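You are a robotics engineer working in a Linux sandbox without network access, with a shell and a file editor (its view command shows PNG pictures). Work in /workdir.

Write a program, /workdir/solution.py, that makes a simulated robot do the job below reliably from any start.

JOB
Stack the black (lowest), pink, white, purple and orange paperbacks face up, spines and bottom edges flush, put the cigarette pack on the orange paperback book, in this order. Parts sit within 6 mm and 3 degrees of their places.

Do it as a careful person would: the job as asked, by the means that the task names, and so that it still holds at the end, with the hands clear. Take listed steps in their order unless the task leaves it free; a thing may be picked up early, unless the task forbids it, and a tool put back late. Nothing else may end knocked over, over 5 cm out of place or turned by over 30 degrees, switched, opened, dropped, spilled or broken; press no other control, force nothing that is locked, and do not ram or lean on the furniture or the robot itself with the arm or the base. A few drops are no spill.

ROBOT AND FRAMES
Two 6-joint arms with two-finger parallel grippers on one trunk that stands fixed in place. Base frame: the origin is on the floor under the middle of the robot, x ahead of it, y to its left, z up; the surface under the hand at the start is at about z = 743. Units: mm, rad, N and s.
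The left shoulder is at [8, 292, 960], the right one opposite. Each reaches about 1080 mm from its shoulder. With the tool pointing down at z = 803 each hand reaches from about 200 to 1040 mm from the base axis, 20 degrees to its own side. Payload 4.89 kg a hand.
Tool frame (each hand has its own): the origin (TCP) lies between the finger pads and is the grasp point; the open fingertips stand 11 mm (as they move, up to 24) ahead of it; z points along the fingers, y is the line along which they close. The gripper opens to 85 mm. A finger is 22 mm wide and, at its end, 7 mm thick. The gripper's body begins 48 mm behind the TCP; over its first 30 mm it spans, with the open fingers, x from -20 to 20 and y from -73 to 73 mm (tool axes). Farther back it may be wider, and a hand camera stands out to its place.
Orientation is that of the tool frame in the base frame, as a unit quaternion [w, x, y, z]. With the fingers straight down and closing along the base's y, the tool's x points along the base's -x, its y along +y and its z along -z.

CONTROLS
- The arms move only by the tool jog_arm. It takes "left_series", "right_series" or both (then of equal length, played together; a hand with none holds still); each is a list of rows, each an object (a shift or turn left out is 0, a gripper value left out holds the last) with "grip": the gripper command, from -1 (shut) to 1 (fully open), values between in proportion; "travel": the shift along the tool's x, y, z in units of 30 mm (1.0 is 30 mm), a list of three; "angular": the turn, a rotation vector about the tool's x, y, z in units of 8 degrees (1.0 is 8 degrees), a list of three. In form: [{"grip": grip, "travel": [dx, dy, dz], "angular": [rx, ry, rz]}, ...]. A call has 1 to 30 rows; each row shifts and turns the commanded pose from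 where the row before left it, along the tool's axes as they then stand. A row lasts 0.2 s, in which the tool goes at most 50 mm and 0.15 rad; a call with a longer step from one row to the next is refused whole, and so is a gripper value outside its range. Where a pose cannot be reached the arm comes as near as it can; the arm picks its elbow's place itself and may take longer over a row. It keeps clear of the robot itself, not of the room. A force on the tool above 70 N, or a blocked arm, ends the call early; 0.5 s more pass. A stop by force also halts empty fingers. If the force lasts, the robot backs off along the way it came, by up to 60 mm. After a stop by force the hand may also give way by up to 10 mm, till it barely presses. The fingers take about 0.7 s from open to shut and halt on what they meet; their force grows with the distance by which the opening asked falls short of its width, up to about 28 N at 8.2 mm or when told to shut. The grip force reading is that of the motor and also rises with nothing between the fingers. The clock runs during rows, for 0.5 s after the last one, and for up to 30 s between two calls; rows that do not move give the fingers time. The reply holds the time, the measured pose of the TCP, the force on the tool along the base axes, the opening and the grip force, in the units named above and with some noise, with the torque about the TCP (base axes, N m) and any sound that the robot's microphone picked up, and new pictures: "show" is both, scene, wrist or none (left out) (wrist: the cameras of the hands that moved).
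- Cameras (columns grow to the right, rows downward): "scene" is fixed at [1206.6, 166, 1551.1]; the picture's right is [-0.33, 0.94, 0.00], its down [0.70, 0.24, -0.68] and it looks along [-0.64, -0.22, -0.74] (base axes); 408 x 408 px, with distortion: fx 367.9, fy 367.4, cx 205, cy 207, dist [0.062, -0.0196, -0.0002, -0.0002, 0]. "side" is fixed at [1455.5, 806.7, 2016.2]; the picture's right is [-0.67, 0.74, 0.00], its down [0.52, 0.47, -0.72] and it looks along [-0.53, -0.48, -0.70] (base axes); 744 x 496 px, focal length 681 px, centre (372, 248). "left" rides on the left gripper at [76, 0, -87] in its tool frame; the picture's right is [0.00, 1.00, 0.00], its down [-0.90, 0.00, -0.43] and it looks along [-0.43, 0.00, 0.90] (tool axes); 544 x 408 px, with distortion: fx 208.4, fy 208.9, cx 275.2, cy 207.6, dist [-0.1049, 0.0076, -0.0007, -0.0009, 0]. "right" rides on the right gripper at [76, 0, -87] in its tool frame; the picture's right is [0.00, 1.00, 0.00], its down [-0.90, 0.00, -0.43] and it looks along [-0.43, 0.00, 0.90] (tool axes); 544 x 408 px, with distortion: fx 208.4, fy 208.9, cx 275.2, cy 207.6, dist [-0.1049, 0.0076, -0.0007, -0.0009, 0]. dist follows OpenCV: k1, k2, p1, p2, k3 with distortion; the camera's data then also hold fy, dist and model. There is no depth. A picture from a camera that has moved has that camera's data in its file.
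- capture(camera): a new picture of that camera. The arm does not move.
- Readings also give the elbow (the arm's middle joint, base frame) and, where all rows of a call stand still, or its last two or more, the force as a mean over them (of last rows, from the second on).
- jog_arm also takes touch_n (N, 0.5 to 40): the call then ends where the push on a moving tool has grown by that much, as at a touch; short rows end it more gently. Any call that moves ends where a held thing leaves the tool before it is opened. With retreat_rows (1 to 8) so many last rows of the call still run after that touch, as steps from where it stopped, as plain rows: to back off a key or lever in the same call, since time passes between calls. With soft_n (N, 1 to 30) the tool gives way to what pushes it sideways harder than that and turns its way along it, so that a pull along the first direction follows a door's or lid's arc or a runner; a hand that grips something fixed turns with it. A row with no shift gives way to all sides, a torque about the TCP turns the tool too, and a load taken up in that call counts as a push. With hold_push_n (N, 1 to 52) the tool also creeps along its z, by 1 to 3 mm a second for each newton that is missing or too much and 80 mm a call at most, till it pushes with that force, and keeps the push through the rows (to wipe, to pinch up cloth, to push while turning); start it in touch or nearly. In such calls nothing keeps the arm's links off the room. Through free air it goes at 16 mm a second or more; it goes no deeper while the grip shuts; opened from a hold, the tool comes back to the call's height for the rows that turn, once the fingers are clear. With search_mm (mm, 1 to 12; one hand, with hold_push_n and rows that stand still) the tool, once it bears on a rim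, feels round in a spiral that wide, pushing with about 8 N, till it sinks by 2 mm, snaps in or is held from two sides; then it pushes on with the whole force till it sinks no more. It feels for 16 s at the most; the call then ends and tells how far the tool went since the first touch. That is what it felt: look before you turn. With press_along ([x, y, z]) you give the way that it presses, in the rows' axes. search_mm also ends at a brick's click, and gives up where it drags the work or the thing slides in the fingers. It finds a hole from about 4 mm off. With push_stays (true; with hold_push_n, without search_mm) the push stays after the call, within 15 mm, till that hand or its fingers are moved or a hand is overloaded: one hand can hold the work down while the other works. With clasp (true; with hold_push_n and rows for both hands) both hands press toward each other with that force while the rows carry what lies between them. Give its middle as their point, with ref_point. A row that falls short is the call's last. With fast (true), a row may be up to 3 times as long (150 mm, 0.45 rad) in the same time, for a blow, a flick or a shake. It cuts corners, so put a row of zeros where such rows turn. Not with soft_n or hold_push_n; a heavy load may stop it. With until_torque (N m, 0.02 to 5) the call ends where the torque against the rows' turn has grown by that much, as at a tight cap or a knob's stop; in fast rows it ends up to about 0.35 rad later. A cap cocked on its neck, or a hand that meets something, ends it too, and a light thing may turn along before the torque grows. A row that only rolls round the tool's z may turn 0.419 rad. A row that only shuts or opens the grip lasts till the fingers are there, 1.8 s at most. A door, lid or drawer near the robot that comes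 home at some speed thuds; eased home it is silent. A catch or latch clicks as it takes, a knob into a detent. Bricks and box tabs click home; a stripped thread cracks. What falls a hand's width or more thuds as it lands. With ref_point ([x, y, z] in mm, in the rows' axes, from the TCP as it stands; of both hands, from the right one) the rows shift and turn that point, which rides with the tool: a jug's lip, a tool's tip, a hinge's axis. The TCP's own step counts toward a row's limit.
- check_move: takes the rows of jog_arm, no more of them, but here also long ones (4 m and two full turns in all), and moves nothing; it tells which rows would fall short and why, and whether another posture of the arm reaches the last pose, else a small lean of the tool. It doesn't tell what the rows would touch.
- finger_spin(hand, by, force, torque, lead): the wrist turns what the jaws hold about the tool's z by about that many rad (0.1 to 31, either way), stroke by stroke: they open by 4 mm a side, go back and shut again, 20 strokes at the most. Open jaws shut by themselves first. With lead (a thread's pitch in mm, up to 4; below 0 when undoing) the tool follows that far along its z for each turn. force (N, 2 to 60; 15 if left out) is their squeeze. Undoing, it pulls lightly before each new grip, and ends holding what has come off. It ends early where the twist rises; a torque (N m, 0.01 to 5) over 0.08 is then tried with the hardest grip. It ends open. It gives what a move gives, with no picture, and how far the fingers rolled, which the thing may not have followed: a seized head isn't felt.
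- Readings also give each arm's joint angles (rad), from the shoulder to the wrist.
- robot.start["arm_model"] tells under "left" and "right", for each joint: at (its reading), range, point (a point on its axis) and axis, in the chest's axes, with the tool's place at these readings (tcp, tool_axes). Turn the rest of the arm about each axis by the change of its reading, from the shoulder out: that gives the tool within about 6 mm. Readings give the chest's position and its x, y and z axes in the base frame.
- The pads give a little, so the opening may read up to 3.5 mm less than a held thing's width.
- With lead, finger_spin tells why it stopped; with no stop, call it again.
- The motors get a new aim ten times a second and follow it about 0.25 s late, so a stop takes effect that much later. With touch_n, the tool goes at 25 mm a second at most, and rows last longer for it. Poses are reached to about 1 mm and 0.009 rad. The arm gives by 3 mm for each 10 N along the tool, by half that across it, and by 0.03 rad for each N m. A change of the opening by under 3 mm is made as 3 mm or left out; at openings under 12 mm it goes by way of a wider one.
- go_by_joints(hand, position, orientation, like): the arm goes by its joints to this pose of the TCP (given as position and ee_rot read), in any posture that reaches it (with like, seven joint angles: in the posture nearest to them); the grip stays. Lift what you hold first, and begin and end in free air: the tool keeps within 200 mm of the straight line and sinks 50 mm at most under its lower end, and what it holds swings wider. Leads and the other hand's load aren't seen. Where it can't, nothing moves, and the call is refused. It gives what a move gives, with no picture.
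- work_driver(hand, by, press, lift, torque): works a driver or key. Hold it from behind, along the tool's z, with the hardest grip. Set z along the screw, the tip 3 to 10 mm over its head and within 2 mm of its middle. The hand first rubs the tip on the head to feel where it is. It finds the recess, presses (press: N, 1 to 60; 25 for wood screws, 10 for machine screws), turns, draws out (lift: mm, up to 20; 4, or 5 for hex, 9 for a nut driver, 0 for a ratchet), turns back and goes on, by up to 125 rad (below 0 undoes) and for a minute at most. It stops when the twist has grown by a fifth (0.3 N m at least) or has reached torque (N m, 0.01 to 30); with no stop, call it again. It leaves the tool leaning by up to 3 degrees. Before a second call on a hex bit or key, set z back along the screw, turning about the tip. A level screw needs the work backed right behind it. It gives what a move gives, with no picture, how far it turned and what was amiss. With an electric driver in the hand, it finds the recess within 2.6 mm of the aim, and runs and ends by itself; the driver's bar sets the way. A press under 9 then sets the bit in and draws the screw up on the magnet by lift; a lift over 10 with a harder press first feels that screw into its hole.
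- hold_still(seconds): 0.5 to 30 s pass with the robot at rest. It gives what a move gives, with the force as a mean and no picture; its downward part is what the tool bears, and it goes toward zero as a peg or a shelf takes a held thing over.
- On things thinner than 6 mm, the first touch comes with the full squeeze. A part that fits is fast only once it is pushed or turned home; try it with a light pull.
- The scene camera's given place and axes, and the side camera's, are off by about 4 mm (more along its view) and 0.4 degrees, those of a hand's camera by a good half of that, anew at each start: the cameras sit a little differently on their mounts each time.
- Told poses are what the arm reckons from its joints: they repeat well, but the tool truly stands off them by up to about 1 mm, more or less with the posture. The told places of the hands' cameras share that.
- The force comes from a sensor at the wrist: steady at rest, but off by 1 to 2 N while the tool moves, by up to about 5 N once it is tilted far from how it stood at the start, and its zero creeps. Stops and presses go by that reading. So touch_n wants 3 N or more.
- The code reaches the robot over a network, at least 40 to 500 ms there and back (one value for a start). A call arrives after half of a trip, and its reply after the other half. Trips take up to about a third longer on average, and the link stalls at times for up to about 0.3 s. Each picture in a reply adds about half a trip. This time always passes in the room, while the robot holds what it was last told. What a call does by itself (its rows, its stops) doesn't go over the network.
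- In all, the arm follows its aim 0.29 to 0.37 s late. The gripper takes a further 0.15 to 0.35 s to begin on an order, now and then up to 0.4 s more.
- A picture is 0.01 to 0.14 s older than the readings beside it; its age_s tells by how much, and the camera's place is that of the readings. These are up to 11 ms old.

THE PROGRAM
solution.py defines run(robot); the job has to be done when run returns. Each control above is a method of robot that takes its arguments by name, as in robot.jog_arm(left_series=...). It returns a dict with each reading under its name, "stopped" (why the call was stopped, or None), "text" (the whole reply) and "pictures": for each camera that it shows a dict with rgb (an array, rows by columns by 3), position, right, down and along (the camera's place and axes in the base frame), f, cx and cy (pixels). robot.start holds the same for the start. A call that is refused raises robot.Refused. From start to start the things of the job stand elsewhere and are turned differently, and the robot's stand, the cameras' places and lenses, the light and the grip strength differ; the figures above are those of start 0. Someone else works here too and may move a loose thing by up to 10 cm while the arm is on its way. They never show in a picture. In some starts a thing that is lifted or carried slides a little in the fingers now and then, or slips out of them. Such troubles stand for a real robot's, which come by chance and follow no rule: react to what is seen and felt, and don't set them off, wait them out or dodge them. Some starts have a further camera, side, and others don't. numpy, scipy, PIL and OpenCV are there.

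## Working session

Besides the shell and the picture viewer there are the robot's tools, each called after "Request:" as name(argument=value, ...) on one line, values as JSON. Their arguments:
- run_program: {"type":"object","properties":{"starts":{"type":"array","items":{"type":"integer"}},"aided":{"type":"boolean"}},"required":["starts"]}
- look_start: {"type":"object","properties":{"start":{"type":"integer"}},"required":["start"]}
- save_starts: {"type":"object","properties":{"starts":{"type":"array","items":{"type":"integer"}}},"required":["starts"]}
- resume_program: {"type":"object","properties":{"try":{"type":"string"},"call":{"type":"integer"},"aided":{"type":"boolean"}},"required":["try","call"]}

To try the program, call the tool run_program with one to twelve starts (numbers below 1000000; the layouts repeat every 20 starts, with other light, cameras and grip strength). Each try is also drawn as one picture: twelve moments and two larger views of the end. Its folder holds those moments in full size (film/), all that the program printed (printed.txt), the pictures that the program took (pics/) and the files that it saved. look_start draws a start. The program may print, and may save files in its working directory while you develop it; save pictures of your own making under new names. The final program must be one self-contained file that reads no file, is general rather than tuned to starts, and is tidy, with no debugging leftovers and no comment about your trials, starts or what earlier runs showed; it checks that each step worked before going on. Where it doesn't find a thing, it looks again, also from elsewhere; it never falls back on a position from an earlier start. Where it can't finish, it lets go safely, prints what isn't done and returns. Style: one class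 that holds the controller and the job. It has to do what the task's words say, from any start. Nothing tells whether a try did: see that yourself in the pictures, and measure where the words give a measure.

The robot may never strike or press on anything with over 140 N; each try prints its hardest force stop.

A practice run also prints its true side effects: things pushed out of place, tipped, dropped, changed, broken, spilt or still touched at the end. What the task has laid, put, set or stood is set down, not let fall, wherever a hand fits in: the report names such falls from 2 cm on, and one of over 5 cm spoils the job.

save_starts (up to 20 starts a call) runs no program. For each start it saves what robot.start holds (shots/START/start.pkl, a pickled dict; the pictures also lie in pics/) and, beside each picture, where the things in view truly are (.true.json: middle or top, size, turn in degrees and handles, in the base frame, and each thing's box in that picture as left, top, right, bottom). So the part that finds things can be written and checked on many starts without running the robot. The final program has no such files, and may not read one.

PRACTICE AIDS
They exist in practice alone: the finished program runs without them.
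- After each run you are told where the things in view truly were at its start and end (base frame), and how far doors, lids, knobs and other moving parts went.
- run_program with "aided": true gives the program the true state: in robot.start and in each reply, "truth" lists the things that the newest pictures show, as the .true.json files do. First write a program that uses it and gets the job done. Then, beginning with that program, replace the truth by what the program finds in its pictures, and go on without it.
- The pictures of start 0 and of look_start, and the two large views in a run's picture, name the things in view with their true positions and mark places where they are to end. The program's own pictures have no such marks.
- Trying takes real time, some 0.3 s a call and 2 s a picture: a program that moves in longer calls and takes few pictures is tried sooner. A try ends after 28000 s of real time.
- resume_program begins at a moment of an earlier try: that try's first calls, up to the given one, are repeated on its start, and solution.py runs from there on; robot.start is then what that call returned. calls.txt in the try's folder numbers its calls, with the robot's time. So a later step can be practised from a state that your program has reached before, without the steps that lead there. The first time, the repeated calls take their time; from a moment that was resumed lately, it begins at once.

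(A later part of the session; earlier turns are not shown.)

```bash
cd /workdir && cat dev/p_ctrl.py
```

```text
# ---------------------------------------------------------------- hand geometry
# A stance is [x, y, z of the TCP, heading of the tool's x, lean of the wrist toward that heading].


def tool_axes(heading, lean):
    return turn_z(heading) @ np.diag([1, -1, -1]) @ Rotation.from_rotvec([0, -lean, 0]).as_matrix()


def tips_ahead(opening):
    """How far the fingertips stand ahead of the TCP."""
    return 24 - 13 * ((opening - 10) / 75) ** 2


def tip_stance(point, height, heading, lean=0.0, opening=85, edge=0.0):
    """The stance with the lowest fingertip edge at a height and the tips' point at tool x = edge over a point."""
    tip = [*point[:2], TABLE_Z + height + (FINGER / 2 - edge) * np.sin(lean)]
    return np.array([*(tip - tool_axes(heading, lean) @ [edge, 0, tips_ahead(opening)]), heading, lean])


def clasp_stances(centre, half, height):
    """Both hands facing each other, their fingers' inner edges half a span from a centre [x, y, heading]."""
    return {hand: tip_stance(centre[:2] + half * unit(centre[2] + outward), height, centre[2] + outward,
                             CLASP_LEAN, edge=-FINGER / 2) for hand, outward in (("left", 0), ("right", np.pi))}


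def clasp_centre(spot, side):
    return np.array([spot[0], spot[1], QUARTER + wrap(spot[2] + (side - 1) * QUARTER)])


def blend(starts, ends, shares):
    """Stances on the way from starts to ends; two hands go round each other rather than across."""
    paths = {hand: starts[hand] + np.outer(shares, ends[hand] - starts[hand]) for hand in ends}
    if len(ends) == 2:
        spans = [stances["left"][:2] - stances["right"][:2] for stances in (starts, ends)]
        length = np.interp(shares, [0, 1], [np.linalg.norm(span) for span in spans])
        angle = np.interp(shares, [0, 1], [np.arctan2(-span[0], span[1]) for span in spans]) + QUARTER
        middle, arm = (paths["left"][:, :2] + paths["right"][:, :2]) / 2, unit(angle) * length[:, None] / 2
        paths["left"][:, :2], paths["right"][:, :2] = middle + arm, middle - arm
    return paths


def turned_short(change):
    return np.array([change[0], change[1], wrap(change[2])])


def carrying_way(start, end, half_x, half_y, others):
    """The stops (centre, tip height) of a straight way for a load of half sizes, low over what lies beneath."""
    legs = int(max(np.linalg.norm(end[:2] - start[:2]) / 130, abs(end[2] - start[2]) / np.radians(20))) + 1
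    heights = []
    for leg in range(legs):
        swept = boxes(start + np.outer((leg + np.linspace(0, 1, 6)) / legs, end - start), half_x, half_y)
        tops = [thing.top for thing in others.values() if np.isfinite(thing.top) and gap(swept, thing.box).min() < 25]
        heights.append(max(tops + [21]) + 11)
    return [(start + (end - start) * leg / legs, max(heights[max(leg - 1, 0):leg + 1])) for leg in range(legs + 1)]


def spot_of(pose):
    return pose[[0, 1, 5]]


def offset(name, spot, other):
    """How far the worst corner of a thing lies from where it would at another spot."""
    return np.linalg.norm(corners(name, spot) - corners(name, other), axis=1).max()


# ---------------------------------------------------------------- the job


class BookStacker:
    """Drives both arms, keeps track of the things on the table and builds the stack."""

    def __init__(self, robot):
        self.robot = robot
        self.reading = robot.start
        self.models = {name: make_model(name) for name in SIZES}
        self.mounts = {camera: np.zeros(6) for camera in CAMERAS}
        self.layout, self.area, self.stack = {}, None, []
        self.aims = {hand: self.measured(hand) for hand in BASES}
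        self.stances = {hand: np.array([0, 0, 0, np.pi, 0]) for hand in BASES}
        self.openings = {hand: None for hand in BASES}
        self.placings = {name: 0 for name in SIZES}
        self.drift = np.zeros(3)  # from where the hands put a book to where the cameras then see it
        self.doubted, self.grip = None, None
        self.sync()

    # ------------------------------------------------------------ moving

    def measured(self, hand):
        w, x, y, z = self.reading[hand + "_ee_rot"]
        return np.array(self.reading[hand + "_position"], float), Rotation.from_quat([x, y, z, w]).as_matrix()

    def measured_stance(self, hand):
        position, axes = self.measured(hand)
        heading = self.stances[hand][3] + wrap(np.arctan2(axes[1, 0], axes[0, 0]) - self.stances[hand][3])
        return np.array([*position, heading, np.arcsin(-axes[2, 0])])

    def force(self, hand):
        return np.array(self.reading[hand + "_force"], float)

    def sync(self):
        """Takes the measured poses as the start of the next rows; small turns of the tool are mostly tracking error."""
        for hand in BASES:
            position, axes = self.measured(hand)
            stray = Rotation.from_matrix(axes @ self.aims[hand][1].T)
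            share = 1.0 if stray.magnitude() > 0.011 else 0.15
            self.aims[hand] = position, Rotation.from_rotvec(share * stray.as_rotvec()).as_matrix() @ self.aims[hand][1]
            self.stances[hand] = self.measured_stance(hand)

    def move(self, targets, pace=35, turn=0.12, rest=0, **options):
        """One move of the hands to stances, at pace mm and turn rad a row; tells whether it ran to its end."""
        changes = [targets[hand] - self.stances[hand] for hand in targets]
        count = int(max(max(np.linalg.norm(change[:3]) / pace, abs(change[3:]).sum() / turn) for change in changes)) + 1
        while True:
            paths = blend(self.stances, targets, np.linspace(0, 1, count + 1))
            if max(np.linalg.norm(np.diff(path[:, :3], axis=0), axis=1).max() for path in paths.values()) <= pace:
                break
            count += 1
        return self.follow({hand: path[1:] for hand, path in paths.items()}, rest, **options)

    def follow(self, paths, rest=0, **options):
        """Takes the hands through stances, one a row; tells whether they ran to the end."""
        series = {}
        for hand, path in paths.items():
            rows = []
            for stance in path:
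                (position, axes), self.aims[hand] = self.aims[hand], (stance[:3], tool_axes(*stance[3:]))
                shift = axes.T @ (stance[:3] - position)
                turn = Rotation.from_matrix(axes.T @ self.aims[hand][1]).as_rotvec(degrees=True)
                rows.append({"travel": (shift / 30).tolist(), "angular": (turn / 8).tolist()})
            series[hand + "_series"] = rows + [{}] * rest
            self.stances[hand] = path[-1].copy()
        for first in range(0, len(rows) + rest, 30):
            part = {key: rows[first:first + 30] for key, rows in series.items()}
            self.reading = self.robot.jog_arm(**part, **options)
            if self.reading["stopped"]:
                self.sync()
                return False
        return True

    def travel(self, targets, tolerance=3.0, pace=35):
        """Moves through free air until the hands are at their stances; tells whether they got there."""
        for _ in range(3):
            self.sync()
            self.move(targets, pace=pace, rest=1)
            errors = np.array([self.measured_stance(hand) - targets[hand] for hand in targets])
            if np.linalg.norm(errors[:, :3], axis=1).max() < tolerance and abs(errors[:, 3:]).max() < 0.015:
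                return True
        return False

    def rise(self):
        """Brings low hands straight up to where they clear everything."""
        self.sync()
        height = TABLE_Z + HOVER + tips_ahead(85)
        low = {hand: np.array([*stance[:2], height, *stance[3:]])
               for hand, stance in self.stances.items() if stance[2] < height - 5}
        if low:
            self.travel(low, tolerance=8, pace=20)

    def set_opening(self, hand, *openings):
        """Takes a gripper through openings, with a halt at each."""
        if self.openings[hand] != openings[-1]:
            rows = [row for opening in openings for row in ({"grip": opening / 42.5 - 1}, {})]
            self.reading = self.robot.jog_arm(**{hand + "_series": rows + [{}] * 2})
            self.openings[hand] = openings[-1]

    def parked(self, hand):
        side = np.sign(BASES[hand][1])
        return np.array([470, 350 * side, TABLE_Z + 230, np.pi - 0.6 * side, 0])

    def with_other_parked(self, hand, stance):
        return {other: stance if other == hand else self.parked(other) for other in BASES}

    # ------------------------------------------------------------ looking

    def take_pictures(self, names=CAMERAS):
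        views = [make_view(name, self.robot.capture(camera=name)["pictures"][name]) for name in names]
        return [(view, self.mounts[view.name]) for view in views]

    def record(self, name, pose, sightings=()):
        """Enters a seen pose into the layout, as lying flat on the table or on another thing, or as leaning."""
        thickness, spot = SIZES[name][2], spot_of(pose)
        level, tilt = pose[2] - TABLE_Z - thickness, np.hypot(*pose[3:5])
        beneath = [thing for other, thing in without(self.layout, name).items()
                   if other in SIZES and level > thing.level + 2 and gap(outline(name, spot), thing.box) < 4]
        support = max([thing.top for thing in beneath if gap(boxes(spot, 0, 0), thing.box) < -3], default=0)
        if all(thing.top <= support and not thing.leaning for thing in beneath):
            flat = abs(level - support) < 8
        else:
            flat = abs(level - support) < 3.5 and tilt < np.radians(6 if name == PACK else 1.5)
        if flat:
            pose, level, tilt = np.array([*pose[:2], TABLE_Z + support + thickness, 0, 0, pose[5]]), support, 0
            pose = fit(pose, sightings, 0.01) if sightings else pose
        self.layout[name] = SimpleNamespace(
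            pose=pose, spot=spot_of(pose), box=outline(name, spot_of(pose)), level=level,
            top=level + thickness + tilt * SIZES[name][1] / 2, leaning=not flat, fixed=False)

    def expect(self, name, spot, level):
        """Enters where a thing that was just moved should be, until it is seen."""
        self.record(name, np.array([spot[0], spot[1], TABLE_Z + level + SIZES[name][2], 0, 0, spot[2]]))

    def locate(self, name, cameras):
        """A thing's pose and sightings, near where it was or else anywhere in the pictures; None if it is not seen."""
        model, thing = self.models[name], self.layout[name]
        pose, sightings = track(model, cameras, thing.pose)
        if coverage(model, sightings) > 0.4:
            return pose, sightings
        if things_on(name, self.layout):
            return None
        pose = discover(model, cameras, sorted({round(thing.pose[2]), round(TABLE_Z + SIZES[name][2])}))
        pose, sightings = (None, []) if pose is None else track(model, cameras, pose)
        return (pose, sightings) if sightings else None

    def look(self, target=None, held=None):
        """Updates the target and all things that have moved from new pictures; tells whether the target was seen."""
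        cameras = self.take_pictures()
        covered = [name for name in self.stack if things_on(name, without(self.layout, held, PACK))]
        found = {name: self.locate(name, cameras) for name in SIZES if name != held and name not in covered}
        for name in sorted(filter(found.get, found), key=lambda name: found[name][0][2] - SIZES[name][2]):
            (pose, sightings), thing = found[name], self.layout[name]
            moved = offset(name, spot_of(fit(thing.pose, sightings, 0.01)), thing.spot)
            if name == target or moved > (8 if name in self.stack else 4):
                self.stack = [other for other in self.stack if other != name]
                self.record(name, pose, sightings)
        return found.get(target) is not None

    def go_to_survey_stop(self, stop):
        self.rise()
        self.travel({hand: np.array([*place, np.radians(heading), 0]) for hand, (*place, heading) in zip(BASES, stop)})

    def find(self, name):
        """Looks for a thing from where the hands are, then from one survey stop after another.

        Tells whether the first look was enough.
        """
        if self.look(name):
            return True
        for stop in SURVEY:
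            self.go_to_survey_stop(stop)
            if self.look(name):
                return False
        raise RuntimeError(f"the {self.title(name)} is not to be seen")

    def survey(self):
        """Finds the table and all things, and calibrates the cameras on them."""
        cameras, poses, table = [], {}, None
        for count, stop in enumerate(SURVEY, 1):
            self.go_to_survey_stop(stop)
            fresh = self.take_pictures()
            cameras += fresh
            table = find_table(cameras)
            for name, model in self.models.items():
                if name not in poses:
                    pose = discover(model, fresh, [TABLE_Z + SIZES[name][2]])
                    if pose is not None:
                        poses[name] = pose
            if count >= 3 and table is not None and len(poses) == len(SIZES):
                break
        else:
            missing = [self.title(name) for name in SIZES if name not in poses] or ["table"]
            raise RuntimeError("not found: " + ", ".join(missing))
        things = []
        for name, pose in poses.items():
            alone = all(gap(outline(name, spot_of(pose)), outline(other, spot_of(poses[other]))) > -15
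                        for other in SIZES if other != name)
            pose = np.array([*pose[:2], TABLE_Z + SIZES[name][2], 0, 0, pose[5]]) if alone else pose
            things.append((pose, alone, sightings_apart(self.models[name], cameras, pose)))
        self.mounts, fitted = calibrate(things)
        poses = dict(zip(poses, fitted))
        cameras = [(view, self.mounts[view.name]) for view, _ in cameras]
        found = {name: track(model, cameras, poses[name]) for name, model in self.models.items()}
        for name in sorted(found, key=lambda name: found[name][0][2] - SIZES[name][2]):
            self.record(name, *found[name])
        self.area = work_area(table, self.layout)
        self.add_obstacle(boxes(np.array([table[0], table[1] + WORK_DEPTH + 500, 0]), 1000, 500), np.inf)

    def add_obstacle(self, box, top):
        obstacle = SimpleNamespace(box=box, level=0, top=top, leaning=False, fixed=True)
        self.layout[f"obstacle {len(self.layout)}"] = obstacle

    def hover(self, name, stances_over):
        """Brings the hands over a thing and looks at it; tells whether it is still as planned for.

        stances_over(spot, height) gives the hands' stances with the fingertips at a height.
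        """
        planned, stack = self.layout[name], list(self.stack)
        stances = stances_over(planned.spot, HOVER + planned.level / 4)
        self.rise()
        self.travel(stances, tolerance=10)
        stayed = self.find(name)
        seen = self.layout[name]
< truncated lines 293-368 >
...--------- carrying books

    def hold(self, grip, centre, height, squeeze=SQUEEZE, pace=14):
        """Moves a clasp to a centre [x, y, heading] and tip height, and notes how the arms gave way, for the next move.

        Gives the largest error that was left. Once the book is no longer held, it does nothing.
        """
        grip.depth += (squeeze - grip.squeeze) / CLASP_STIFFNESS
        grip.centre, grip.height, grip.squeeze = centre, height, squeeze
        targets = clasp_stances(centre + [0, 0, grip.turn], grip.half - grip.depth, height)
        for hand in BASES:
            targets[hand][:3] += turn_z(centre[2]) @ grip.trims[hand]
        grip.held = grip.held and self.move(targets, pace=pace, turn=0.055, rest=2)
        ideal, errors, loads = clasp_stances(centre, grip.half, height), {}, {}
        for hand in BASES:
            position, axes = self.measured(hand)
            bend = (axes - tool_axes(*ideal[hand][3:])) @ [-FINGER / 2, 0, tips_ahead(85)]
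            errors[hand] = turn_z(-centre[2]) @ (position - ideal[hand][:3] + bend)
            loads[hand] = turn_z(-centre[2]) @ (self.force(hand) - grip.unloaded[hand])
        pressing, narrowed = (loads["left"][0] - loads["right"][0]) / 2, errors["right"][0] - errors["left"][0]
        grip.held = grip.held and narrowed < 7 and pressing > 0.3 * squeeze
        if not grip.held:
            return 0.0
        twist = np.mean([self.measured_stance(hand)[3] - ideal[hand][3] for hand in BASES])
        errors["left"][0] = errors["right"][0] = (errors["left"][0] + errors["right"][0]) / 2
        grip.borne = max(load[2] for load in loads.values())
        for hand in BASES:
            grip.trims[hand] = np.clip(grip.trims[hand] - 0.8 * errors[hand], -10, 10)
        grip.turn -= 0.7 * twist
        grip.depth = min(grip.depth + 0.7 * (squeeze - pressing) / CLASP_STIFFNESS, 15)
        return max(abs(error).max() for error in errors.values())

    def convey(self, grip, end):
        """Carries the clasped book to a centre, low over what lies on the way."""
        (start, height), *stops = carrying_way(grip.centre, end, grip.half + FINGER, grip.across,
                                               without(self.layout, grip.name))
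        if grip.height < height - 2:
            self.hold(grip, start, height, pace=8)
        for centre, height in stops if (start != end).any() else ():
            self.hold(grip, centre, height)

    def clasp(self, name, side):
        """Lowers the fingers beside a book and squeezes it; gives the state of the clasp, or None."""
        half, across = SIZES[name][side % 2] / 2, SIZES[name][1 - side % 2] / 2
        for hand in BASES:
            self.set_opening(hand, 85)

        def stances(spot, height):
            return clasp_stances(clasp_centre(spot, side), half + FINGER_GAP, height)

        if not self.close_in(name, stances):
            return None
        thing = self.layout[name]
        height = thing.level + TIP_CLEARANCE
        if not self.descend(stances(thing.spot, height)):
            return None
        grip = self.grip = SimpleNamespace(
            name=name, side=side, half=half, across=across, held=True, squeeze=0, depth=0.0, turn=0.0,
            trims={hand: np.zeros(3) for hand in BASES}, unloaded={hand: self.force(hand) for hand in BASES})
        for squeeze in (SQUEEZE / 2, SQUEEZE):
            self.hold(grip, clasp_centre(thing.spot, side), height, squeeze, pace=2)
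        return grip

    def let_go(self):
        """Takes both hands outward, off whatever is between them."""
        self.sync()
        apart = {hand: stance + [*(16 * unit(stance[3])), 1, 0, 0] for hand, stance in self.stances.items()}
        self.travel(apart, pace=4)
        self.grip = None

    def set_down(self, grip, centre, level, insist):
        """Lowers the clasped book onto a level and eases the fingers off it; tells whether it did.

        Unless told to insist, it keeps hold of a book that comes down on something too early.
        """
        height = level + TIP_CLEARANCE
        for above, pace in ((3, 5), (-0.3, 1.5)):
            for _ in range(4):
                error = self.hold(grip, centre, height + above, pace=pace)
                if not grip.held or (above > 0 and grip.borne > 6 and not insist):
                    return False
                if error < 0.7:
                    break
        for squeeze in (SQUEEZE / 2, 0):
            common = (grip.trims["left"] + grip.trims["right"]) / 2
            for hand in BASES:
                grip.trims[hand] = common + (grip.trims[hand] - common) * squeeze / grip.squeeze
            self.hold(grip, centre, height, squeeze, pace=1.5)
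        self.travel(clasp_stances(centre, grip.half + FINGER_GAP, height + 1), pace=2.5)
        self.grip = None
        return True

    def stack_is_unmoved(self, cameras):
        top = self.stack[-1]
        pose, sightings = track(self.models[top], cameras, self.layout[top].pose)
        return coverage(self.models[top], sightings) > 0.12 and offset(top, spot_of(pose), self.layout[top].spot) < 7

    def centre_for(self, grip, goal, cameras):
        """The clasp's centre that brings its book to a goal, allowing for it if the book has slid in the fingers."""
        model, centre = self.models[grip.name], clasp_centre(goal, grip.side)
        face = TABLE_Z + grip.height - TIP_CLEARANCE + SIZES[grip.name][2]
        due = np.array([*grip.centre[:2], face, 0, 0, grip.centre[2] - grip.side * QUARTER])
        pose, sightings = track(model, cameras, due)
        slid = clasp_centre(spot_of(pose), grip.side) - grip.centre
        if coverage(model, sightings) < 0.3 or np.linalg.norm(slid[:2]) < 6:
            return centre
        return centre - turn_z(centre[2] - grip.centre[2]) @ (slid * [1, 1, 0])

    def pause_before(self, grip, goal, level):
        """A centre beside the stack from which the cameras still see its top."""
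        pauses = np.array([shifted(clasp_centre(goal, grip.side), along) for along in (-120, 120, -90, 90)])
        costs = clasp_costs(grip.name, pauses - [0, 0, grip.side * QUARTER], level, {})[:, grip.side] + [0, 0, 0.3, 0.3]
        costs += np.linalg.norm(pauses[:, :2] - grip.centre[:2], axis=1) / 1500
        return pauses[np.argmin(costs)] if np.isfinite(costs.min()) else grip.centre

    def free_place(self, grip, wanted):
        """The wanted spot if the clasped book can still be put on the table there, else a near one where it can."""
        others = without(self.layout, grip.name)
        places = np.vstack([wanted, free_spots(grip.name, others, self.area)])
        shifts = np.linalg.norm(corners(grip.name, places) - corners(grip.name, wanted)[:, None], axis=2).max(axis=0)
        costs = clasp_costs(grip.name, places, 0, others)[:, grip.side] + shifts / 20
        return places[np.argmin(costs + strain(room(outline(grip.name, places), others), 8))]

    def carry(self, name, side, goal, onto_stack):
        """Carries a book to a spot on the table or on the stack, checking on the way that its place is as planned."""
        origin, stack = self.layout[name].spot, list(self.stack)
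        grip = self.clasp(name, side)
        if grip is None:
            return
        lookout, placed = grip.centre, False
        for last_try in (False, False, True):
            self.convey(grip, lookout)
            if not grip.held:
                break
            self.look(held=name)
            if onto_stack and self.stack != stack:
                onto_stack, goal = False, origin
            goal, level = (goal, stack_level(name)) if onto_stack else (self.free_place(grip, goal), 0)
            end = clasp_centre(goal, side)
            if onto_stack:
                self.convey(grip, self.pause_before(grip, goal, level))
                cameras = self.take_pictures()
                if not (last_try or self.stack_is_unmoved(cameras)):
                    continue
                end = self.centre_for(grip, goal, cameras)
            self.convey(grip, end)
            placed = self.set_down(grip, end, level, insist=last_try)
            if placed:
                break
        if placed:
            self.expect(name, goal, level)
            self.placings[name] += onto_stack
        else:
            self.let_go()
        self.rise()
        self.find(name)
        miss = (self.layout[name].spot - goal) * [1, 1, 0]
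        if placed and onto_stack and np.linalg.norm(miss) < 5:
            self.drift = (self.drift + miss) / 2

    # ------------------------------------------------------------ the pack

    def pinch_headings(self, hand, start, goal):
        """The hand's headings at taking and at putting the pack that stay farthest from its wrist's limits."""
        middles = [easy_heading(hand, spot) for spot in (start, goal)]
        options = []
        for first in start[2] + QUARTER + np.pi * np.arange(-4, 5):
            for second in first + wrap(goal[2] - start[2]) + np.pi * np.arange(-2, 3):
                strained = max(abs(first - middles[0]), abs(second - middles[1]))
                reversed_end = np.cos(second - first - goal[2] + start[2]) < 0
                options.append((strained > np.radians(168), reversed_end, strained, first, second))
        return min(options)[3:]

    def carry_pack(self, hand, goal, onto_stack):
        """Pinches the pack across its width and sets it on the table or on the stack."""
        planned, width, level = self.layout[PACK].spot, SIZES[PACK][0], stack_level(PACK) * onto_stack
        first, second = self.pinch_headings(hand, planned, goal)
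        goal = shifted(np.array([*shifted(goal, 0, -PACK_LEAD)[:2], planned[2] + second - first]), 0, PACK_LEAD)

        def centre(spot):
            return np.array([*shifted(spot, 0, PACK_GRASP)[:2], first + wrap(spot[2] - planned[2])])

        def stance(middle, height):
            return tip_stance(middle, height, middle[2], opening=width)

        self.set_opening(hand, PACK_OPENING)
        if not self.close_in(PACK, lambda spot, height: self.with_other_parked(hand, stance(centre(spot), height))):
            return
        pack, end = self.layout[PACK], np.array([*centre(goal)[:2], second])
        if not self.descend({hand: stance(centre(pack.spot), pack.level + 3)}):
            return
        self.set_opening(hand, *PACK_PINCH)
        for middle, height in carrying_way(centre(pack.spot), end, 50, 50, without(self.layout, PACK)):
            if self.pinches_pack(hand):
                self.move({hand: stance(middle, height + 8)}, pace=20)
        if self.pinches_pack(hand):
            self.travel({hand: stance(end, level + 12)}, tolerance=1.0, pace=5)
            self.sync()
            self.move({hand: stance(end, level + 2)}, pace=1.5, touch_n=3)
            self.expect(PACK, goal, level)
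            self.placings[PACK] += onto_stack
        self.set_opening(hand, PACK_OPENING)
        self.rise()
        self.travel({hand: stance(self.stances[hand][[0, 1, 3]], HOVER + level / 4)}, tolerance=10)
        self.find(PACK)

    def pinches_pack(self, hand):
        return self.reading[hand + "_gripper_width"] > PACK_PINCH[-1] + 1.2

    # ------------------------------------------------------------ the whole job

    @staticmethod
    def title(name):
        return "cigarette pack" if name == PACK else name + " book"

    def in_place(self, name, goal):
        """Whether a thing lies in the stack as it should; the demand eases a little with each new attempt."""
        thing = self.layout[name]
        goals = [goal, shifted(goal, 0, -2 * PACK_LEAD) + [0, 0, np.pi]] if name == PACK else [goal]
        misses = [turned_short(thing.spot - spot) for spot in goals]
        error = min(max(np.linalg.norm(miss[:2]) / 2.5, np.degrees(abs(miss[2])) / 1.3) for miss in misses)
        eased = min(1 + 0.25 * max(self.placings[name] - 1, 0), 1.7)
        return not thing.leaning and abs(thing.level - stack_level(name)) < 1 and error < eased

    def take_into_stack(self, name):
        self.stack.append(name)
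        self.layout[name].fixed = True

    def found_stack(self, name):
        """Measures the lowest book as the others will be measured, and starts the stack if it lies as planned."""
        planned = self.layout[name]
        side = np.argmin(clasp_costs(name, planned.spot, 0, {}))
        self.rise()
        self.travel(clasp_stances(clasp_centre(planned.spot, side), SIZES[name][side % 2] / 2, HOVER), tolerance=10)
        if self.find(name) and not self.layout[name].leaning and offset(name, self.layout[name].spot, planned.spot) < 9:
            self.take_into_stack(name)

    def build(self):
        for _ in range(MAX_STEPS):
            name = ORDER[len(self.stack)]
            guide = BOOKS[-1] if name == PACK else BOOKS[0]
            goal = flush(name, self.layout[guide].spot, guide)
            if self.stack and self.in_place(name, goal):
                self.take_into_stack(name)
                if name == PACK:
                    return
                continue
            mover, step = next_step(name, self.layout, self.area, goal - self.drift) or (None, None)
            if mover is None:
                raise RuntimeError(f"there is no way to get the {self.title(name)} to its place")
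            if step is None:
                self.found_stack(name)
            elif step[0] == "push":
                self.push(mover, *step[1], step[2])
            elif mover == PACK:
                self.carry_pack(list(BASES)[step[1]], step[2], onto_stack=step[0] == "stack")
            else:
                self.carry(mover, step[1], step[2], onto_stack=step[0] == "stack")
        raise RuntimeError("too many attempts")

    def unload(self):
        """Lowers what the hands still hold onto what lies beneath it, and lets go."""
        grip = self.grip
        if grip is not None:
            box, others = boxes(grip.centre, grip.half, grip.across), without(self.layout, grip.name).values()
            level = max([thing.top for thing in others if thing.top < grip.height and gap(box, thing.box) < 0] + [0])
            if not self.set_down(grip, grip.centre, level, insist=True):
                self.let_go()
        for hand in BASES:
            if self.openings[hand] == PACK_PINCH[-1]:
                self.sync()
                stance = self.stances[hand]
                self.move({hand: tip_stance(stance, 2, stance[3], opening=PACK_PINCH[-1])}, pace=3, touch_n=4)
                self.set_opening(hand, PACK_OPENING)

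    def run(self):
        try:
            self.survey()
            self.build()
        except Exception as trouble:
            undone = [self.title(name) for name in ORDER if name not in self.stack]
            print(f"Stopped: {trouble}. Not in the stack: {', '.join(undone)}.")
            self.unload()
        self.rise()
        self.travel({hand: self.parked(hand) for hand in BASES}, tolerance=10)


def run(robot):
    BookStacker(robot).run()
```

```bash
cd /workdir && sed -n 285,372p dev/p_ctrl.py; cat dev/meas.py
```

```text
        stances_over(spot, height) gives the hands' stances with the fingertips at a height.
        """
        planned, stack = self.layout[name], list(self.stack)
        stances = stances_over(planned.spot, HOVER + planned.level / 4)
        self.rise()
        self.travel(stances, tolerance=10)
        stayed = self.find(name)
        seen = self.layout[name]
        unchanged = (offset(name, seen.spot, planned.spot) < 9 and abs(seen.level - planned.level) < 4
                     and seen.leaning == planned.leaning and self.stack == stack)
        if unchanged and not stayed:
            self.travel(stances, tolerance=10)
        return unchanged

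    def close_in(self, name, stances_over):
        """Hovers, then goes down to just above the thing for a last look, which may put the step off once."""
        if not self.hover(name, stances_over):
            return False
        seen, model = self.layout[name], self.models[name]
        self.travel(stances_over(seen.spot, max(seen.top, 21) + 24), tolerance=1.0, pace=25)
        pose, sightings = track(model, self.take_pictures(BASES), seen.pose)
        unmoved = coverage(model, sightings) > 0.15 and offset(name, spot_of(pose), seen.spot) < 4
        self.doubted = None if unmoved or self.doubted == name else name
        return self.doubted is None

    def descend(self, targets):
        """Lowers the fingers beside a thing, feeling their way; tells whether nothing was in it.

        Unless a new look explains what they came down on, its place is avoided from then on.
        """
        self.sync()
        if self.move({hand: stance + [0, 0, 1.5, 0, 0] for hand, stance in targets.items()}, pace=5, touch_n=5):
            self.travel(targets, tolerance=0.8, pace=4)
            return True
        hand, before = max(targets, key=lambda hand: self.force(hand)[2]), dict(self.layout)
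        position, axes = self.measured(hand)
        tips = position + axes[:, 2] * tips_ahead(self.openings[hand])
        fingers = boxes(np.array([*tips[:2], self.stances[hand][3]]), 5, self.openings[hand] / 2 + 7)
        self.rise()
        self.look()
        if all(offset(name, before[name].spot, self.layout[name].spot) < 3 for name in SIZES):
            self.add_obstacle(fingers, max(tips[2] - TABLE_Z, 15))
        return False

    # ------------------------------------------------------------ pushing

    def push(self, name, hand, quarter, side, way):
        """Slides a thing along a way of spots, with the fingers of one hand behind an edge."""
        thing, opening, places = self.layout[name], push_opening(name), push_places(name, way, side, quarter)
        thin = {key: other for key, other in self.layout.items() if other.top <= SIZES[name][2] - PUSH_FACE}
        beneath = [other.top for key, other in thin.items() if finger_room(places, opening, {key: other}, 0).min() < 10]
        height = max(beneath, default=0) + 2.5
        lean, middle = push_lean(hand, places)[0].max(), easy_heading(hand, places[0])
        first = middle + wrap(places[0, 2] - middle)
        overhang = (thing.top - height) * np.tan(lean)
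        if quarter % 2:
            depth, edge = opening / 2 + FINGER_BACK, overhang * np.cos(lean)
        else:
            depth, edge = (overhang, FINGER / 2) if quarter else (0, -FINGER / 2)

        def stance(spot, tips, back=FINGER_GAP):
            point = facing(name, spot, side, depth + back)
            return tip_stance(point, tips, first + wrap(spot[2] - way[0, 2]), lean, opening, edge)

        def lookout(spot, tips):
            return self.with_other_parked(hand, stance(spot, tips, -60 if quarter == 2 else 0))

        self.set_opening(hand, opening)
        if not self.hover(name, lookout):
            return
        spots = way + np.outer(np.linspace(1, 0, len(way)), turned_short(self.layout[name].spot - way[0]))
        self.travel({hand: stance(spots[0], max(thing.top, 21) + 24)}, tolerance=1.5, pace=25)
        if not self.descend({hand: stance(spots[0], height)}):
            return
        self.sync()
        if self.follow({hand: [stance(spot, height, 0) for spot in spots]}, touch_n=12):
            self.expect(name, spots[-1], 0)
        self.sync()
        backward = unit(self.stances[hand][3] - quarter * QUARTER)
        self.move({hand: self.stances[hand] + [*(8 * backward), 1, 0, 0]}, pace=4)
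        self.rise()
        self.find(name)

    # ------------------------------------------------------------ carrying books

    def hold(self, grip, centre, height, squeeze=SQUEEZE, pace=14):
        """Moves a clasp to a centre [x, y, heading] and tip height, and notes how the arms gave way, for the next move.

import sys,numpy as np
OFF=[(0,-6.5),(1,-7),(-10,-23),(-14.5,-27)]
for line in sys.stdin:
    if not line.strip(): continue
    v=list(map(float,line.split())); s=int(v[0]); S=np.reshape(v[1:],(6,3)); a=np.radians(S[0,2]); R=np.array([[np.cos(a),-np.sin(a)],[np.sin(a),np.cos(a)]])
    e=[np.linalg.norm(S[i+1,:2]-S[0,:2]-R@o) for i,o in enumerate(OFF)]+[np.linalg.norm(S[5,:2]-S[4,:2])]
    d=[(S[i,2]-S[0 if i<5 else 4,2]+90)%180-90 if i==5 else (S[i,2]-S[0,2]+180)%360-180 for i in range(1,6)]
    print(s,' '.join('%.1f/%d'%x for x in zip(e,d)),'OK' if max(e)<6 and max(map(abs,d))<3 else 'FAIL')
```

```bash
cd /workdir && cat dev/p_vision.py; cut -c1-130 dev/prints.txt | head -20; wc dev/prints.txt; cat dev/p_debug.py
```

```text
# ---------------------------------------------------------------- seeing
# A pose is [x, y, z, tilt about x, tilt about y, yaw] of the middle of a top face (mm, rad).
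# In a thing's own frame x runs from the spine to the fore-edge and y from the foot to the head.


def axes_of(pose):
    return Rotation.from_rotvec([pose[3], pose[4], 0]).as_matrix() @ turn_z(pose[5])


def on_face(pose, points):
    """Base-frame places of points given in the plane of a top face."""
    return pose[:3] + points @ axes_of(pose)[:, :2].T


def make_view(name, picture):
    rgb = picture["rgb"].astype(np.float32)
    return SimpleNamespace(
        name=name, rgb=rgb, grey=rgb.mean(axis=2), position=np.array(picture["position"], float),
        axes=np.array([picture[key] for key in ("right", "down", "along")], float),
        focal=np.array([picture["f"], picture.get("fy", picture["f"])]),
        centre=np.array([picture["cx"], picture["cy"]]), dist=picture.get("dist", np.zeros(5)))


def in_camera(view, mount, points):
    """Points in the camera's axes; mount is the camera's shift and turn from its told place."""
    told = (points - view.position) @ view.axes.T
    return (told - mount[:3]) @ Rotation.from_rotvec(mount[3:]).as_matrix()


def sample(view, mount, points, image):
    """The image's values at a grid of base-frame points, and which of them are in the picture."""
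    local = in_camera(view, mount, points)
    depth = np.maximum(local[..., 2], 1e-3)
    a, b = local[..., 0] / depth, local[..., 1] / depth
    r2 = np.minimum(a * a + b * b, 4.5)
    k1, k2, p1, p2, k3 = view.dist
    radial = 1 + r2 * (k1 + r2 * (k2 + r2 * k3))
    u = view.focal[0] * (a * radial + 2 * p1 * a * b + p2 * (r2 + 2 * a * a)) + view.centre[0]
    v = view.focal[1] * (b * radial + 2 * p2 * a * b + p1 * (r2 + 2 * b * b)) + view.centre[1]
    inside = (r2 < 4.5) & (u > 1) & (v > 1) & (u < image.shape[1] - 2) & (v < image.shape[0] - 2)
    u, v = (np.clip(w, -5, 2000).astype(np.float32) for w in (u, v))
    return cv2.remap(image, u, v, cv2.INTER_CUBIC, borderMode=cv2.BORDER_REPLICATE), inside


def face_grid(width, length, cell):
    """Cell middles over a face, laid out like a picture of it with the head at the top."""
    columns, rows = round(width / cell), round(length / cell)
    return np.dstack(np.meshgrid((np.arange(columns) - (columns - 1) / 2) * cell,
                                 ((rows - 1) / 2 - np.arange(rows)) * cell))


def blur(image, sigma):
    return cv2.GaussianBlur(image, (0, 0), sigma)


def contrast(image, floor):
    """Fine detail at an even strength, whatever the light, shade or glare."""
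    detail = blur(image, 0.8) - blur(image, 3.0)
    return detail / np.sqrt(blur(detail * detail, 4.0) + floor ** 2)


def make_model(name):
    """A thing's print, prepared as turned stencils for searching and as patches for measuring."""
    width, length, _ = SIZES[name]
    ink = np.frombuffer(zlib.decompress(base64.b64decode(PRINTS[name])), np.uint8)
    ink = ink.reshape((length + 1) // 2, (width + 1) // 2).astype(np.float32)
    fine = cv2.resize(ink, (width, length), interpolation=cv2.INTER_CUBIC)
    reach, stride = (9, 8) if name == PACK else (13, 13)
    grid, patches = face_grid(width, length, 1), []
    for row in range(reach + 2, length - reach - 2, stride):
        for column in range(reach + 2, width - reach - 2, stride):
            patch = fine[row - reach:row + reach + 1, column - reach:column + reach + 1]
            slopes = np.array(np.gradient(blur(patch, 1.0)))[:, 3:-3, 3:-3].reshape(2, -1)
            weak, strong = np.linalg.eigvalsh(slopes @ slopes.T / slopes.shape[1])
            if weak > 0.008 and weak > 0.08 * strong:
                patches.append((row - reach, column - reach, patch, grid[row, column]))
    cell = 2.0 if name == PACK else 2.5
    coarse = contrast(cv2.resize(fine, None, fx=1 / cell, fy=1 / cell, interpolation=cv2.INTER_AREA), 0.25)
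    side = int(np.hypot(*coarse.shape)) // 2 * 2 + 1
    middle, stencils = (np.array(coarse.shape[::-1]) - 1) / 2, []
    for degrees in range(0, 360, 8 if name == PACK else 4):
        warp = cv2.getRotationMatrix2D(tuple(middle), degrees, 1.0)
        warp[:, 2] += side // 2 - middle
        stencils.append((np.radians(degrees), cv2.warpAffine(coarse, warp, (side, side)) / np.sum(coarse ** 2)))
    return SimpleNamespace(width=width, length=length, patches=patches, cell=cell, coarse=coarse, stencils=stencils)


def search(model, view, mount, height, count=3):
    """The level poses at a height whose print is most like the picture."""
    middle = view.position + view.axes[2] * (height - view.position[2]) / view.axes[2, 2]
    span = min(4.0 * (view.position[2] - height), 1100)
    grid = face_grid(span, span, model.cell) + middle[:2]
    plan, inside = sample(view, mount, np.dstack([grid, np.full(grid.shape[:2], height)]), view.grey)
    pad = len(model.stencils[0][1]) // 2
    plan = np.pad(contrast(plan, 2.0) * inside, pad)
    best, yaws = np.full(grid.shape[:2], -1.0), np.zeros(grid.shape[:2])
    for yaw, stencil in model.stencils:
        score = cv2.matchTemplate(plan, stencil, cv2.TM_CCORR)
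        yaws[score > best] = yaw
        best = np.maximum(best, score)
    poses = []
    for _ in range(count):
        at = np.unravel_index(np.argmax(best), best.shape)
        poses.append(np.array([*grid[at], height, 0, 0, yaws[at]]))
        best[np.linalg.norm(grid - grid[at], axis=2) < 15] = -1
    return poses


def nudge(model, view, mount, pose, radius=30):
    """The pose slid in its own plane to where the whole print is most like the picture."""
    cells, (rows, columns) = round(radius / model.cell), model.coarse.shape
    grid = face_grid((columns + 2 * cells) * model.cell, (rows + 2 * cells) * model.cell, model.cell)
    flat, inside = sample(view, mount, on_face(pose, grid), view.grey)
    score = cv2.matchTemplate(contrast(flat, 2.0) * inside, model.coarse, cv2.TM_CCORR)
    row, column = np.unravel_index(np.argmax(score), score.shape)
    return np.array([*on_face(pose, np.array([column - cells, cells - row]) * model.cell), *pose[3:]])


def match(model, view, mount, pose, radius):
    """Finds the print's patches near a pose; each row is a patch's x and y and its ray in the camera."""
    grid = face_grid(model.width + 2 * radius, model.length + 2 * radius, 1)
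    flat, inside = sample(view, mount, on_face(pose, grid), view.grey)
    flat -= blur(flat, 12)
    marks = []
    for row, column, patch, point in model.patches:
        size = len(patch) + 2 * radius
        window = np.s_[row:row + size, column:column + size]
        if inside[window].mean() < 0.9:
            continue
        score = cv2.matchTemplate(flat[window], patch, cv2.TM_CCOEFF_NORMED)
        i, j = np.unravel_index(np.argmax(score), score.shape)
        if score[i, j] > 0.62 and 0 < i < 2 * radius and 0 < j < 2 * radius:
            down, right = (0.5 * (s[0] - s[2]) / min(s[0] - 2 * s[1] + s[2], -1e-6)
                           for s in (score[i - 1:i + 2, j], score[i, j - 1:j + 2]))
            marks.append([*point, point[0] + j + right - radius, point[1] - (i + down - radius)])
    marks = np.reshape(marks, (-1, 4))
    rays = in_camera(view, mount, on_face(pose, marks[:, 2:]))
    return np.hstack([marks[:, :2], rays[:, :2] / rays[:, 2:]])


def misfit(view, mount, pose, marks):
    """How many pixels the marks lie from where a pose would put them."""
    local = in_camera(view, mount, on_face(pose, marks[:, :2]))
    return (local[:, :2] / local[:, 2:] - marks[:, 2:]) * view.focal[0]


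def fit(pose, sightings, slack):
    """The pose that best explains (view, mount, marks) sightings; slack is how freely it may rise and tilt."""
    def residuals(change):
        errors = [misfit(view, mount, pose + change, marks).ravel() for view, mount, marks in sightings]
        return np.concatenate(errors + [change[2:5] / [5.0, 0.05, 0.05] * 0.3 / slack])

    scale = [1, 1, 1, 0.01, 0.01, 0.01]
    rough = least_squares(residuals, np.zeros(6), x_scale=scale, loss="soft_l1", f_scale=0.5, max_nfev=8)
    return pose + least_squares(residuals, rough.x, x_scale=scale, loss="cauchy", f_scale=0.5, max_nfev=8).x


def track(model, cameras, pose):
    """Refines a rough pose in (view, mount) cameras; gives it with the sightings that agree with it."""
    sightings = []
    for radius in (8, 4, 3):
        sightings = [(view, mount, match(model, view, mount, pose, radius)) for view, mount in cameras]
        sightings = [sighting for sighting in sightings if len(sighting[2]) >= 2]
        if sum(len(marks) for _, _, marks in sightings) < 5:
            return pose, []
        pose = fit(pose, sightings, 1.0)
    agreed = [(view, mount, marks[np.linalg.norm(misfit(view, mount, pose, marks), axis=1) < 1.0])
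              for view, mount, marks in sightings]
    return pose, [sighting for sighting in agreed if len(sighting[2]) >= 2]


def coverage(model, sightings):
    """The share of a print's patches that the sightings hold."""
    return len({tuple(point) for _, _, marks in sightings for point in marks[:, :2]}) / len(model.patches)


def discover(model, cameras, heights):
    """Searches the cameras' pictures for a print; gives its pose as the first camera that finds it tells, or None."""
    for height in heights:
        for camera in cameras:
            tries = [track(model, [camera], pose) for pose in search(model, *camera, height)]
            pose, sightings = max(tries, key=lambda found: coverage(model, found[1]))
            if coverage(model, sightings) > 0.45:
                return pose
    return None


def calibrate(things):
    """Each camera's mount, such that all (pose, lies flat, sightings) agree from whichever side they were seen.

    Gives the mounts and the things' poses.
    """
    def unpack(values):
        rows = values.reshape(-1, 6)
        return dict(zip(CAMERAS, rows)), rows[len(CAMERAS):]

    def residuals(values):
        mounts, changes = unpack(values)
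        errors = [mounts[name] / np.repeat([5.0, 0.009] if name in BASES else [12.0, 0.016], 3) for name in CAMERAS]
        for (pose, flat, sightings), change in zip(things, changes):
            errors.append(change / ([50, 50, 0.6, 0.002, 0.002, 0.5] if flat else [50, 50, 20, 0.2, 0.2, 0.5]))
            errors += [misfit(view, mounts[view.name], pose + change, marks).ravel() for view, _, marks in sightings]
        return np.concatenate(errors)

    scale = np.tile(np.repeat([1, 0.004], 3), len(CAMERAS) + len(things))
    values = 0 * scale
    for loss, spread in (("soft_l1", 2.0), ("cauchy", 0.7)):
        values = least_squares(residuals, values, x_scale=scale, loss=loss, f_scale=spread, max_nfev=8).x
    mounts, changes = unpack(values)
    return mounts, [pose + change for (pose, _, _), change in zip(things, changes)]


def sightings_apart(model, cameras, pose):
    """The good sightings of a print near a pose, found in each camera alone, since the cameras may yet disagree."""
    found = [track(model, [camera], nudge(model, *camera, pose)) for camera in cameras]
    return [sightings[0] for seen, sightings in found if coverage(model, sightings) > 0.45
            and abs(wrap(seen[5] - pose[5])) < 0.07 and np.linalg.norm(seen[:3] - pose[:3]) < 35]


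def find_table(cameras):
    """The middle of the round table, by its reddish rim; None if it is not seen."""
    cell = 4.0
    grid = face_grid(1500, 1700, cell) + [700, 0]
    redness = np.zeros(grid.shape[:2], np.float32)
    for view, mount in cameras:
        rgb, inside = sample(view, mount, np.dstack([grid, np.full(grid.shape[:2], TABLE_Z)]), view.rgb)
        redness += np.clip((rgb[..., 0] - rgb[..., 1]) / (abs(rgb.sum(axis=2)) + 30), 0, 0.15) * inside
    radius = np.linalg.norm(face_grid(2 * RIM[1] + 74, 2 * RIM[1] + 74, cell), axis=2)
    rim = (radius > RIM[0] + 3) & (radius < RIM[1] - 3)
    beside = (abs(radius - RIM[0] + 15) < 12) | (abs(radius - RIM[1] - 15) < 12)
    score = cv2.filter2D(redness, -1, rim / rim.sum() - beside / beside.sum(), borderType=cv2.BORDER_CONSTANT)
    at = np.unravel_index(np.argmax(score), score.shape)
    return grid[at] if score[at] > 2 * score[np.linalg.norm(grid - grid[at], axis=2) > 50].max() else None
# The print on each top face: grey levels on a 2 mm grid, one byte a cell, deflated.
PRINTS = {
    "black": (
        "eNrtmIFy4yAMRFlJyP//x7cr7KZ35yRN8cx1cqhNxjj2Q0KLEW5t2bJly5a9bOY0m4VEl01iPAoTc5QYlH4NxSYpRGTO+tKvoPig+L1OUmZf"
        "SVLEPYhvZZOe9kHZ5sY+d0r8IIrP6WBA8uVxMdlHI78XUOmn+23KO6Xwsie9XzCtfKf4/LSaft6cUOxfRdR2yuzTvMeDFGm9mHTzGDVvV8gg"
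        "7JIE+ttQ/JJJtjsTs2KKK/SybNmyZcuW/Q+GWrvRANy9BF8oBKDryrjRP4N8YX33xAEBohp776h/bSnsqTuisPp3ftL6ZixSzLN7j+RxQNub"
        "4EmMxgOKXhNYenp0ut8jNvfNMzJUCdZh90h/EpGRQgA7b8kyJ1Jh6EariMjnyf5kdI2b4UGJxtgEgyg1TgKy8YRSEVlg96WrXCpKOgfLB8Xp"
        "2COKJcss9gT9mUC9KITyRlWCPORY2aNSDOA2EcZMoo0UA3uSFQyGJHXwKNnAb7+fXInbWdyHOPymzb9rWetUNEY0yjvsjOIUV+xRcAh87/1D"
        "wb7pd6sQw6XQM38pphpcrxcf8oVDCeaVYpValSql0CWGYCZOxDd8od6ZU3bCZLMzzyE01zTklzJuZIgS577wLPvqEsRBsRKyKK73M94HRVc9"
        "oVjF3ooCUXhXTT/CU7cyGGijf49iRRGHFG8I29ucAqK0GBRrg3KaJO0Q7Bhd9ej6gOdC48IHlzLNyyhfTjGcv346NPen9HRffN6OHPtFvPRE"
        "5szB55ZhrVLL3rDyAI61vd2qh1fFbodpTal1xWpx+YYvJ7ay9Bb2C1d3Dbo="
    ),
    "pink": (
        "eNrtmOFuwzAIhGOOI+//xjvc/eik2klaNrlTrS6JNBlj+DiH7PtnvNMIssAK3WMVKzU72iMqjPg6vqwxWLEV1kBbYiVKdrTXGFnIlwXRq4hO"
        "eEVJ11iRYJaIVEm+i3zhfyIuSmLi7stYYc2BxnWiW6SZH8H7C8Hzj+Atz1xJZRe1E1zFlyLmSjS8JkdXNf6ZRdU+gT10EdJpDcwj8LAmw9z0"
        "Qzdn7nAA01XBR1YImHEnUsxchqa+BB5ZSU1mP0Q9N5SIzhXgFH2HJ+E5lYnDgnoPxevheG0ZJQner0oTx58U5g2+WBMwHTg96T6IHzGLrDiz"
        "EH9IeM0wWlGrxPQ9R//WThI4ERhPfrI4Wcdc6PPJGV+K9Pm6v1I4qUnPSEpT3nHTPR5p3d1i3LChaVbzrcH07Btbk16Zt6nHuFskNmqWJmiS"
        "77LXokXXThxZuUNPsyxaeqP7nlPZmOhKPts8FP5DJpgiqeQxU6iiRrKb0muvo0d5NOUBZ1J51A5NhOOm+y9Sp1PI0ounigt5/OSfZ7q1lXwc"
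        "UTcqxWjpw03hfFOKdUWm2y5JlKCjmNVsx2a76kDQ+IC6sRU0yEbT+Q5rkT5R1QAbvB6O0FDWbrIf3z+BOKLuktDRH2MVuJLCUcsa/GfNRFnL"
        "RxyWc2a9v2LG8Cg4thJJHrKOdBs4fqKhiPgGLy+/+hL/Tg3FZ7zp+AIqnMr/"
  55   81 4670 dev/prints.txt


# ---- development wrapper
import time, pickle, traceback
np.set_printoptions(precision=1, suppress=True, linewidth=200)
TN={'black':'black paperback book','pink':'pale pink paperback book','white':'white paperback book','purple':'purple paperback book','orange':'orange paperback book','pack':'cigarette pack'}
def run(robot):
    log=open('log.txt','w'); T={}; state=dict(calls=0,t=0,mover=None); ev=[]
    def P(*a): print('%4d %5.0f'%(state['calls'],state['t']),*a,file=log,flush=True)
    def E(*a): P(*a); ev.append(' '.join(map(str,a)))
    class Proxy:
        Refused=robot.Refused; start=robot.start
        def __getattr__(s,k):
            f=getattr(robot,k)
            def g(**kw):
                r=f(**kw); state['calls']+=1; state['t']=r.get('clock',state['t'])
                for x in r.get('truth') or []:
                    o=T.get(x['name'])
                    if o and x['name'] in TN.values() and x['name']!=TN.get(state['mover']):
                        d=np.subtract(x['centre'],o['centre'])
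                        if np.linalg.norm(d)>2.5: E('  !! TRUTH moved',x['name'][:9],d,'yaw',x['yaw']-o['yaw'],'since call',o['call'])
                    T[x['name']]=dict(x,call=state['calls'])
                if r.get('stopped'): P('      STOP',r['stopped'][:100])
                elif 'short' in r.get('text','') and k=='jog_arm': P('      TEXT',[l for l in r['text'].split('\n') if 'short' in l][0][:200])
                for l in r.get('text','').split('\n'):
                    if 'thud' in l or 'sound' in l.lower(): P('      SOUND',l[-150:])
                return r
            return g
    job=BookStacker(Proxy())
    def fmt(s): return '(%.1f %.1f %.1f)'%(s[0],s[1],np.degrees(wrap(s[2])))
    def truth(n):
        t=T.get(TN[n])
        if not t: return ''
        y=np.radians(t['yaw']); c=np.array(t['centre'][:2])+(6*unit(y+QUARTER) if n==PACK else 0)
        return 'true (%.0f %.0f %.0f) z%.0f tilt %d'%(*c,t['yaw'],t['centre'][2],t['tilt'])
    def thing(n):
        t=job.layout[n]; return '%s %s lv%.1f%s %s'%(n,fmt(t.spot),t.level,' LEAN' if t.leaning else '',truth(n))
    def hook(name,after=None,before=None):
        f=getattr(job,name)
        def g(*a,**k):
            if before: before(*a,**k)
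            r=f(*a,**k)
            if after: after(r,*a,**k)
            return r
        setattr(job,name,g)
    G=globals()
    def fhook(name,after):
        f=G[name]
        def g(*a,**k):
            t0=time.time(); r=f(*a,**k); after(r,time.time()-t0,*a,**k); return r
        G[name]=g
    def planned(r,dt,name,*a):
        state['mover']=r and r[0]
        E('PLAN',name,'->',r and r[0],r and r[1] and (r[1][0],str(r[1][1]),fmt(r[1][2] if r[1][0]!='push' else r[1][2][-1])),'%.1fs'%dt)
        if not r: pickle.dump((name,a),open('fail.pkl','wb'))
    fhook('next_step',planned)
    disc=[]
    fhook('discover',lambda r,dt,m,*a: disc.append('%s %d'%([n for n in SIZES if job.models[n] is m][0],r is not None)))
    last={}; info={}
    fhook('track',lambda r,dt,m,cams,p0: last.update(cov=coverage(m,r[1]),n=[len(s[2]) for s in r[1]],pose=r[0],d=r[0]-p0))
    def lt(): return 'cov %.2f %s d%s z%.1f tilt %.1f'%(last['cov'],last['n'],np.r_[last['d'][:3],np.degrees(last['d'][5])],last['pose'][2]-TABLE_Z,np.degrees(np.hypot(*last['pose'][3:5])))
    hook('survey',lambda r:([P('  ',thing(n)) for n in SIZES],P('  mounts',{k:np.r_[v[:3],np.degrees(v[3:])*10] for k,v in job.mounts.items()},disc)))
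    prev={}
    hook('locate',lambda r,n,c: info.update({n:lt()}))
    def look_before(*a,**k): prev.update({n:job.layout[n].spot for n in SIZES}); disc.clear(); info.clear()
    def look_after(r,target=None,held=None):
        for n in info:
            o=offset(n,prev[n],job.layout[n].spot)
            if n==target or o>0: P('     see',r,thing(n),info[n],'moved %.1f'%o)
        if disc: P('     searched',disc)
    hook('look',look_after,look_before)
    hook('close_in',lambda r,n,*a: (P if r else E)('   close_in',r,n,lt()))
    hook('stack_is_unmoved',lambda r,c: (P if r else E)('   stack_unmoved',r,lt()))
    hook('centre_for',lambda r,g,goal,c: P('   centre_for',np.r_[(r-clasp_centre(goal,g.side))[:2],np.degrees((r-clasp_centre(goal,g.side))[2])],lt()))
    def hold_after(r,grip,centre,height,squeeze=SQUEEZE,**k):
        F={h:turn_z(-centre[2])@(job.force(h)-grip.unloaded[h]) for h in BASES}
        P('      hold',fmt(centre),'h%.1f'%height,'err %.1f'%r if grip.held else 'LOST','F',F['left'],F['right'],'depth %.1f'%grip.depth,'trim',grip.trims['left'],grip.trims['right'],'turn %.2f'%np.degrees(grip.turn),
          'span %.1f'%(np.linalg.norm(job.measured('left')[0][:2]-job.measured('right')[0][:2])-2*grip.half))
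    f=job.hold
    def hold(grip,centre,height,squeeze=SQUEEZE,pace=14):
        r=f(grip,centre,height,squeeze,pace); hold_after(r,grip,centre,height,squeeze); return r
    job.hold=hold
    hook('travel',lambda r,t,**k: r or P('      travel failed',{h:job.measured_stance(h)-t[h] for h in t}))
    hook('follow',lambda r,t,*a,**k: 'touch_n' in k and (P if r or k['touch_n']==3 else E)('      follow',r,k,{h:(job.measured(h)[0]-t[h][-1][:3],job.force(h),np.degrees(t[h][-1][3:])) for h in t}))
    hook('hover',lambda r,n,*a: r or E('   hover',r,n))
    hook('pinches_pack',lambda r,h: P('      pinch',r,job.reading[h+'_gripper_width'],job.reading[h+'_gripper_force']))
    hook('in_place',lambda r,n,g: job.layout[n].level>0 and E('  in_place',n,r,'off %.1f'%offset(n,job.layout[n].spot,g),np.r_[turn_z(-g[2])[:2,:2]@(job.layout[n].spot-g)[:2],np.degrees(wrap(job.layout[n].spot[2]-g[2]))]))
    hook('add_obstacle',lambda r,b,t: np.isfinite(t) and E('  !! obstacle',b,t))
    hook('find',lambda r,n: r or E('  !! hunted',n))
    for k in ('let_go',): hook(k,before=lambda *a,k=k: E('  !!',k,*a))
    t0=time.time()
    try: job.run()
    except Exception: P(traceback.format_exc()); print(traceback.format_exc()[-400:])
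    pickle.dump((job.layout,job.area),open('layout.pkl','wb'))
    if all(v in T for v in TN.values()):
        S={n:np.array([*T[TN[n]]['centre'][:2],np.radians(T[TN[n]]['yaw'])]) for n in SIZES}
        print('errors',' '.join('%.1f/%.0f'%(np.linalg.norm((S[n]-g)[:2]),np.degrees(wrap(S[n][2]-g[2]))) for n in ORDER[1:] for g in [flush(n,S['black']) if n!=PACK else S['orange']]))
    print('stack',len(job.stack),'plans',sum(e.startswith('PLAN') for e in ev),[e.strip()[:45] for e in ev if '!!' in e or ' False' in e[:30]][:8],'real %.0fs'%(time.time()-t0))
```

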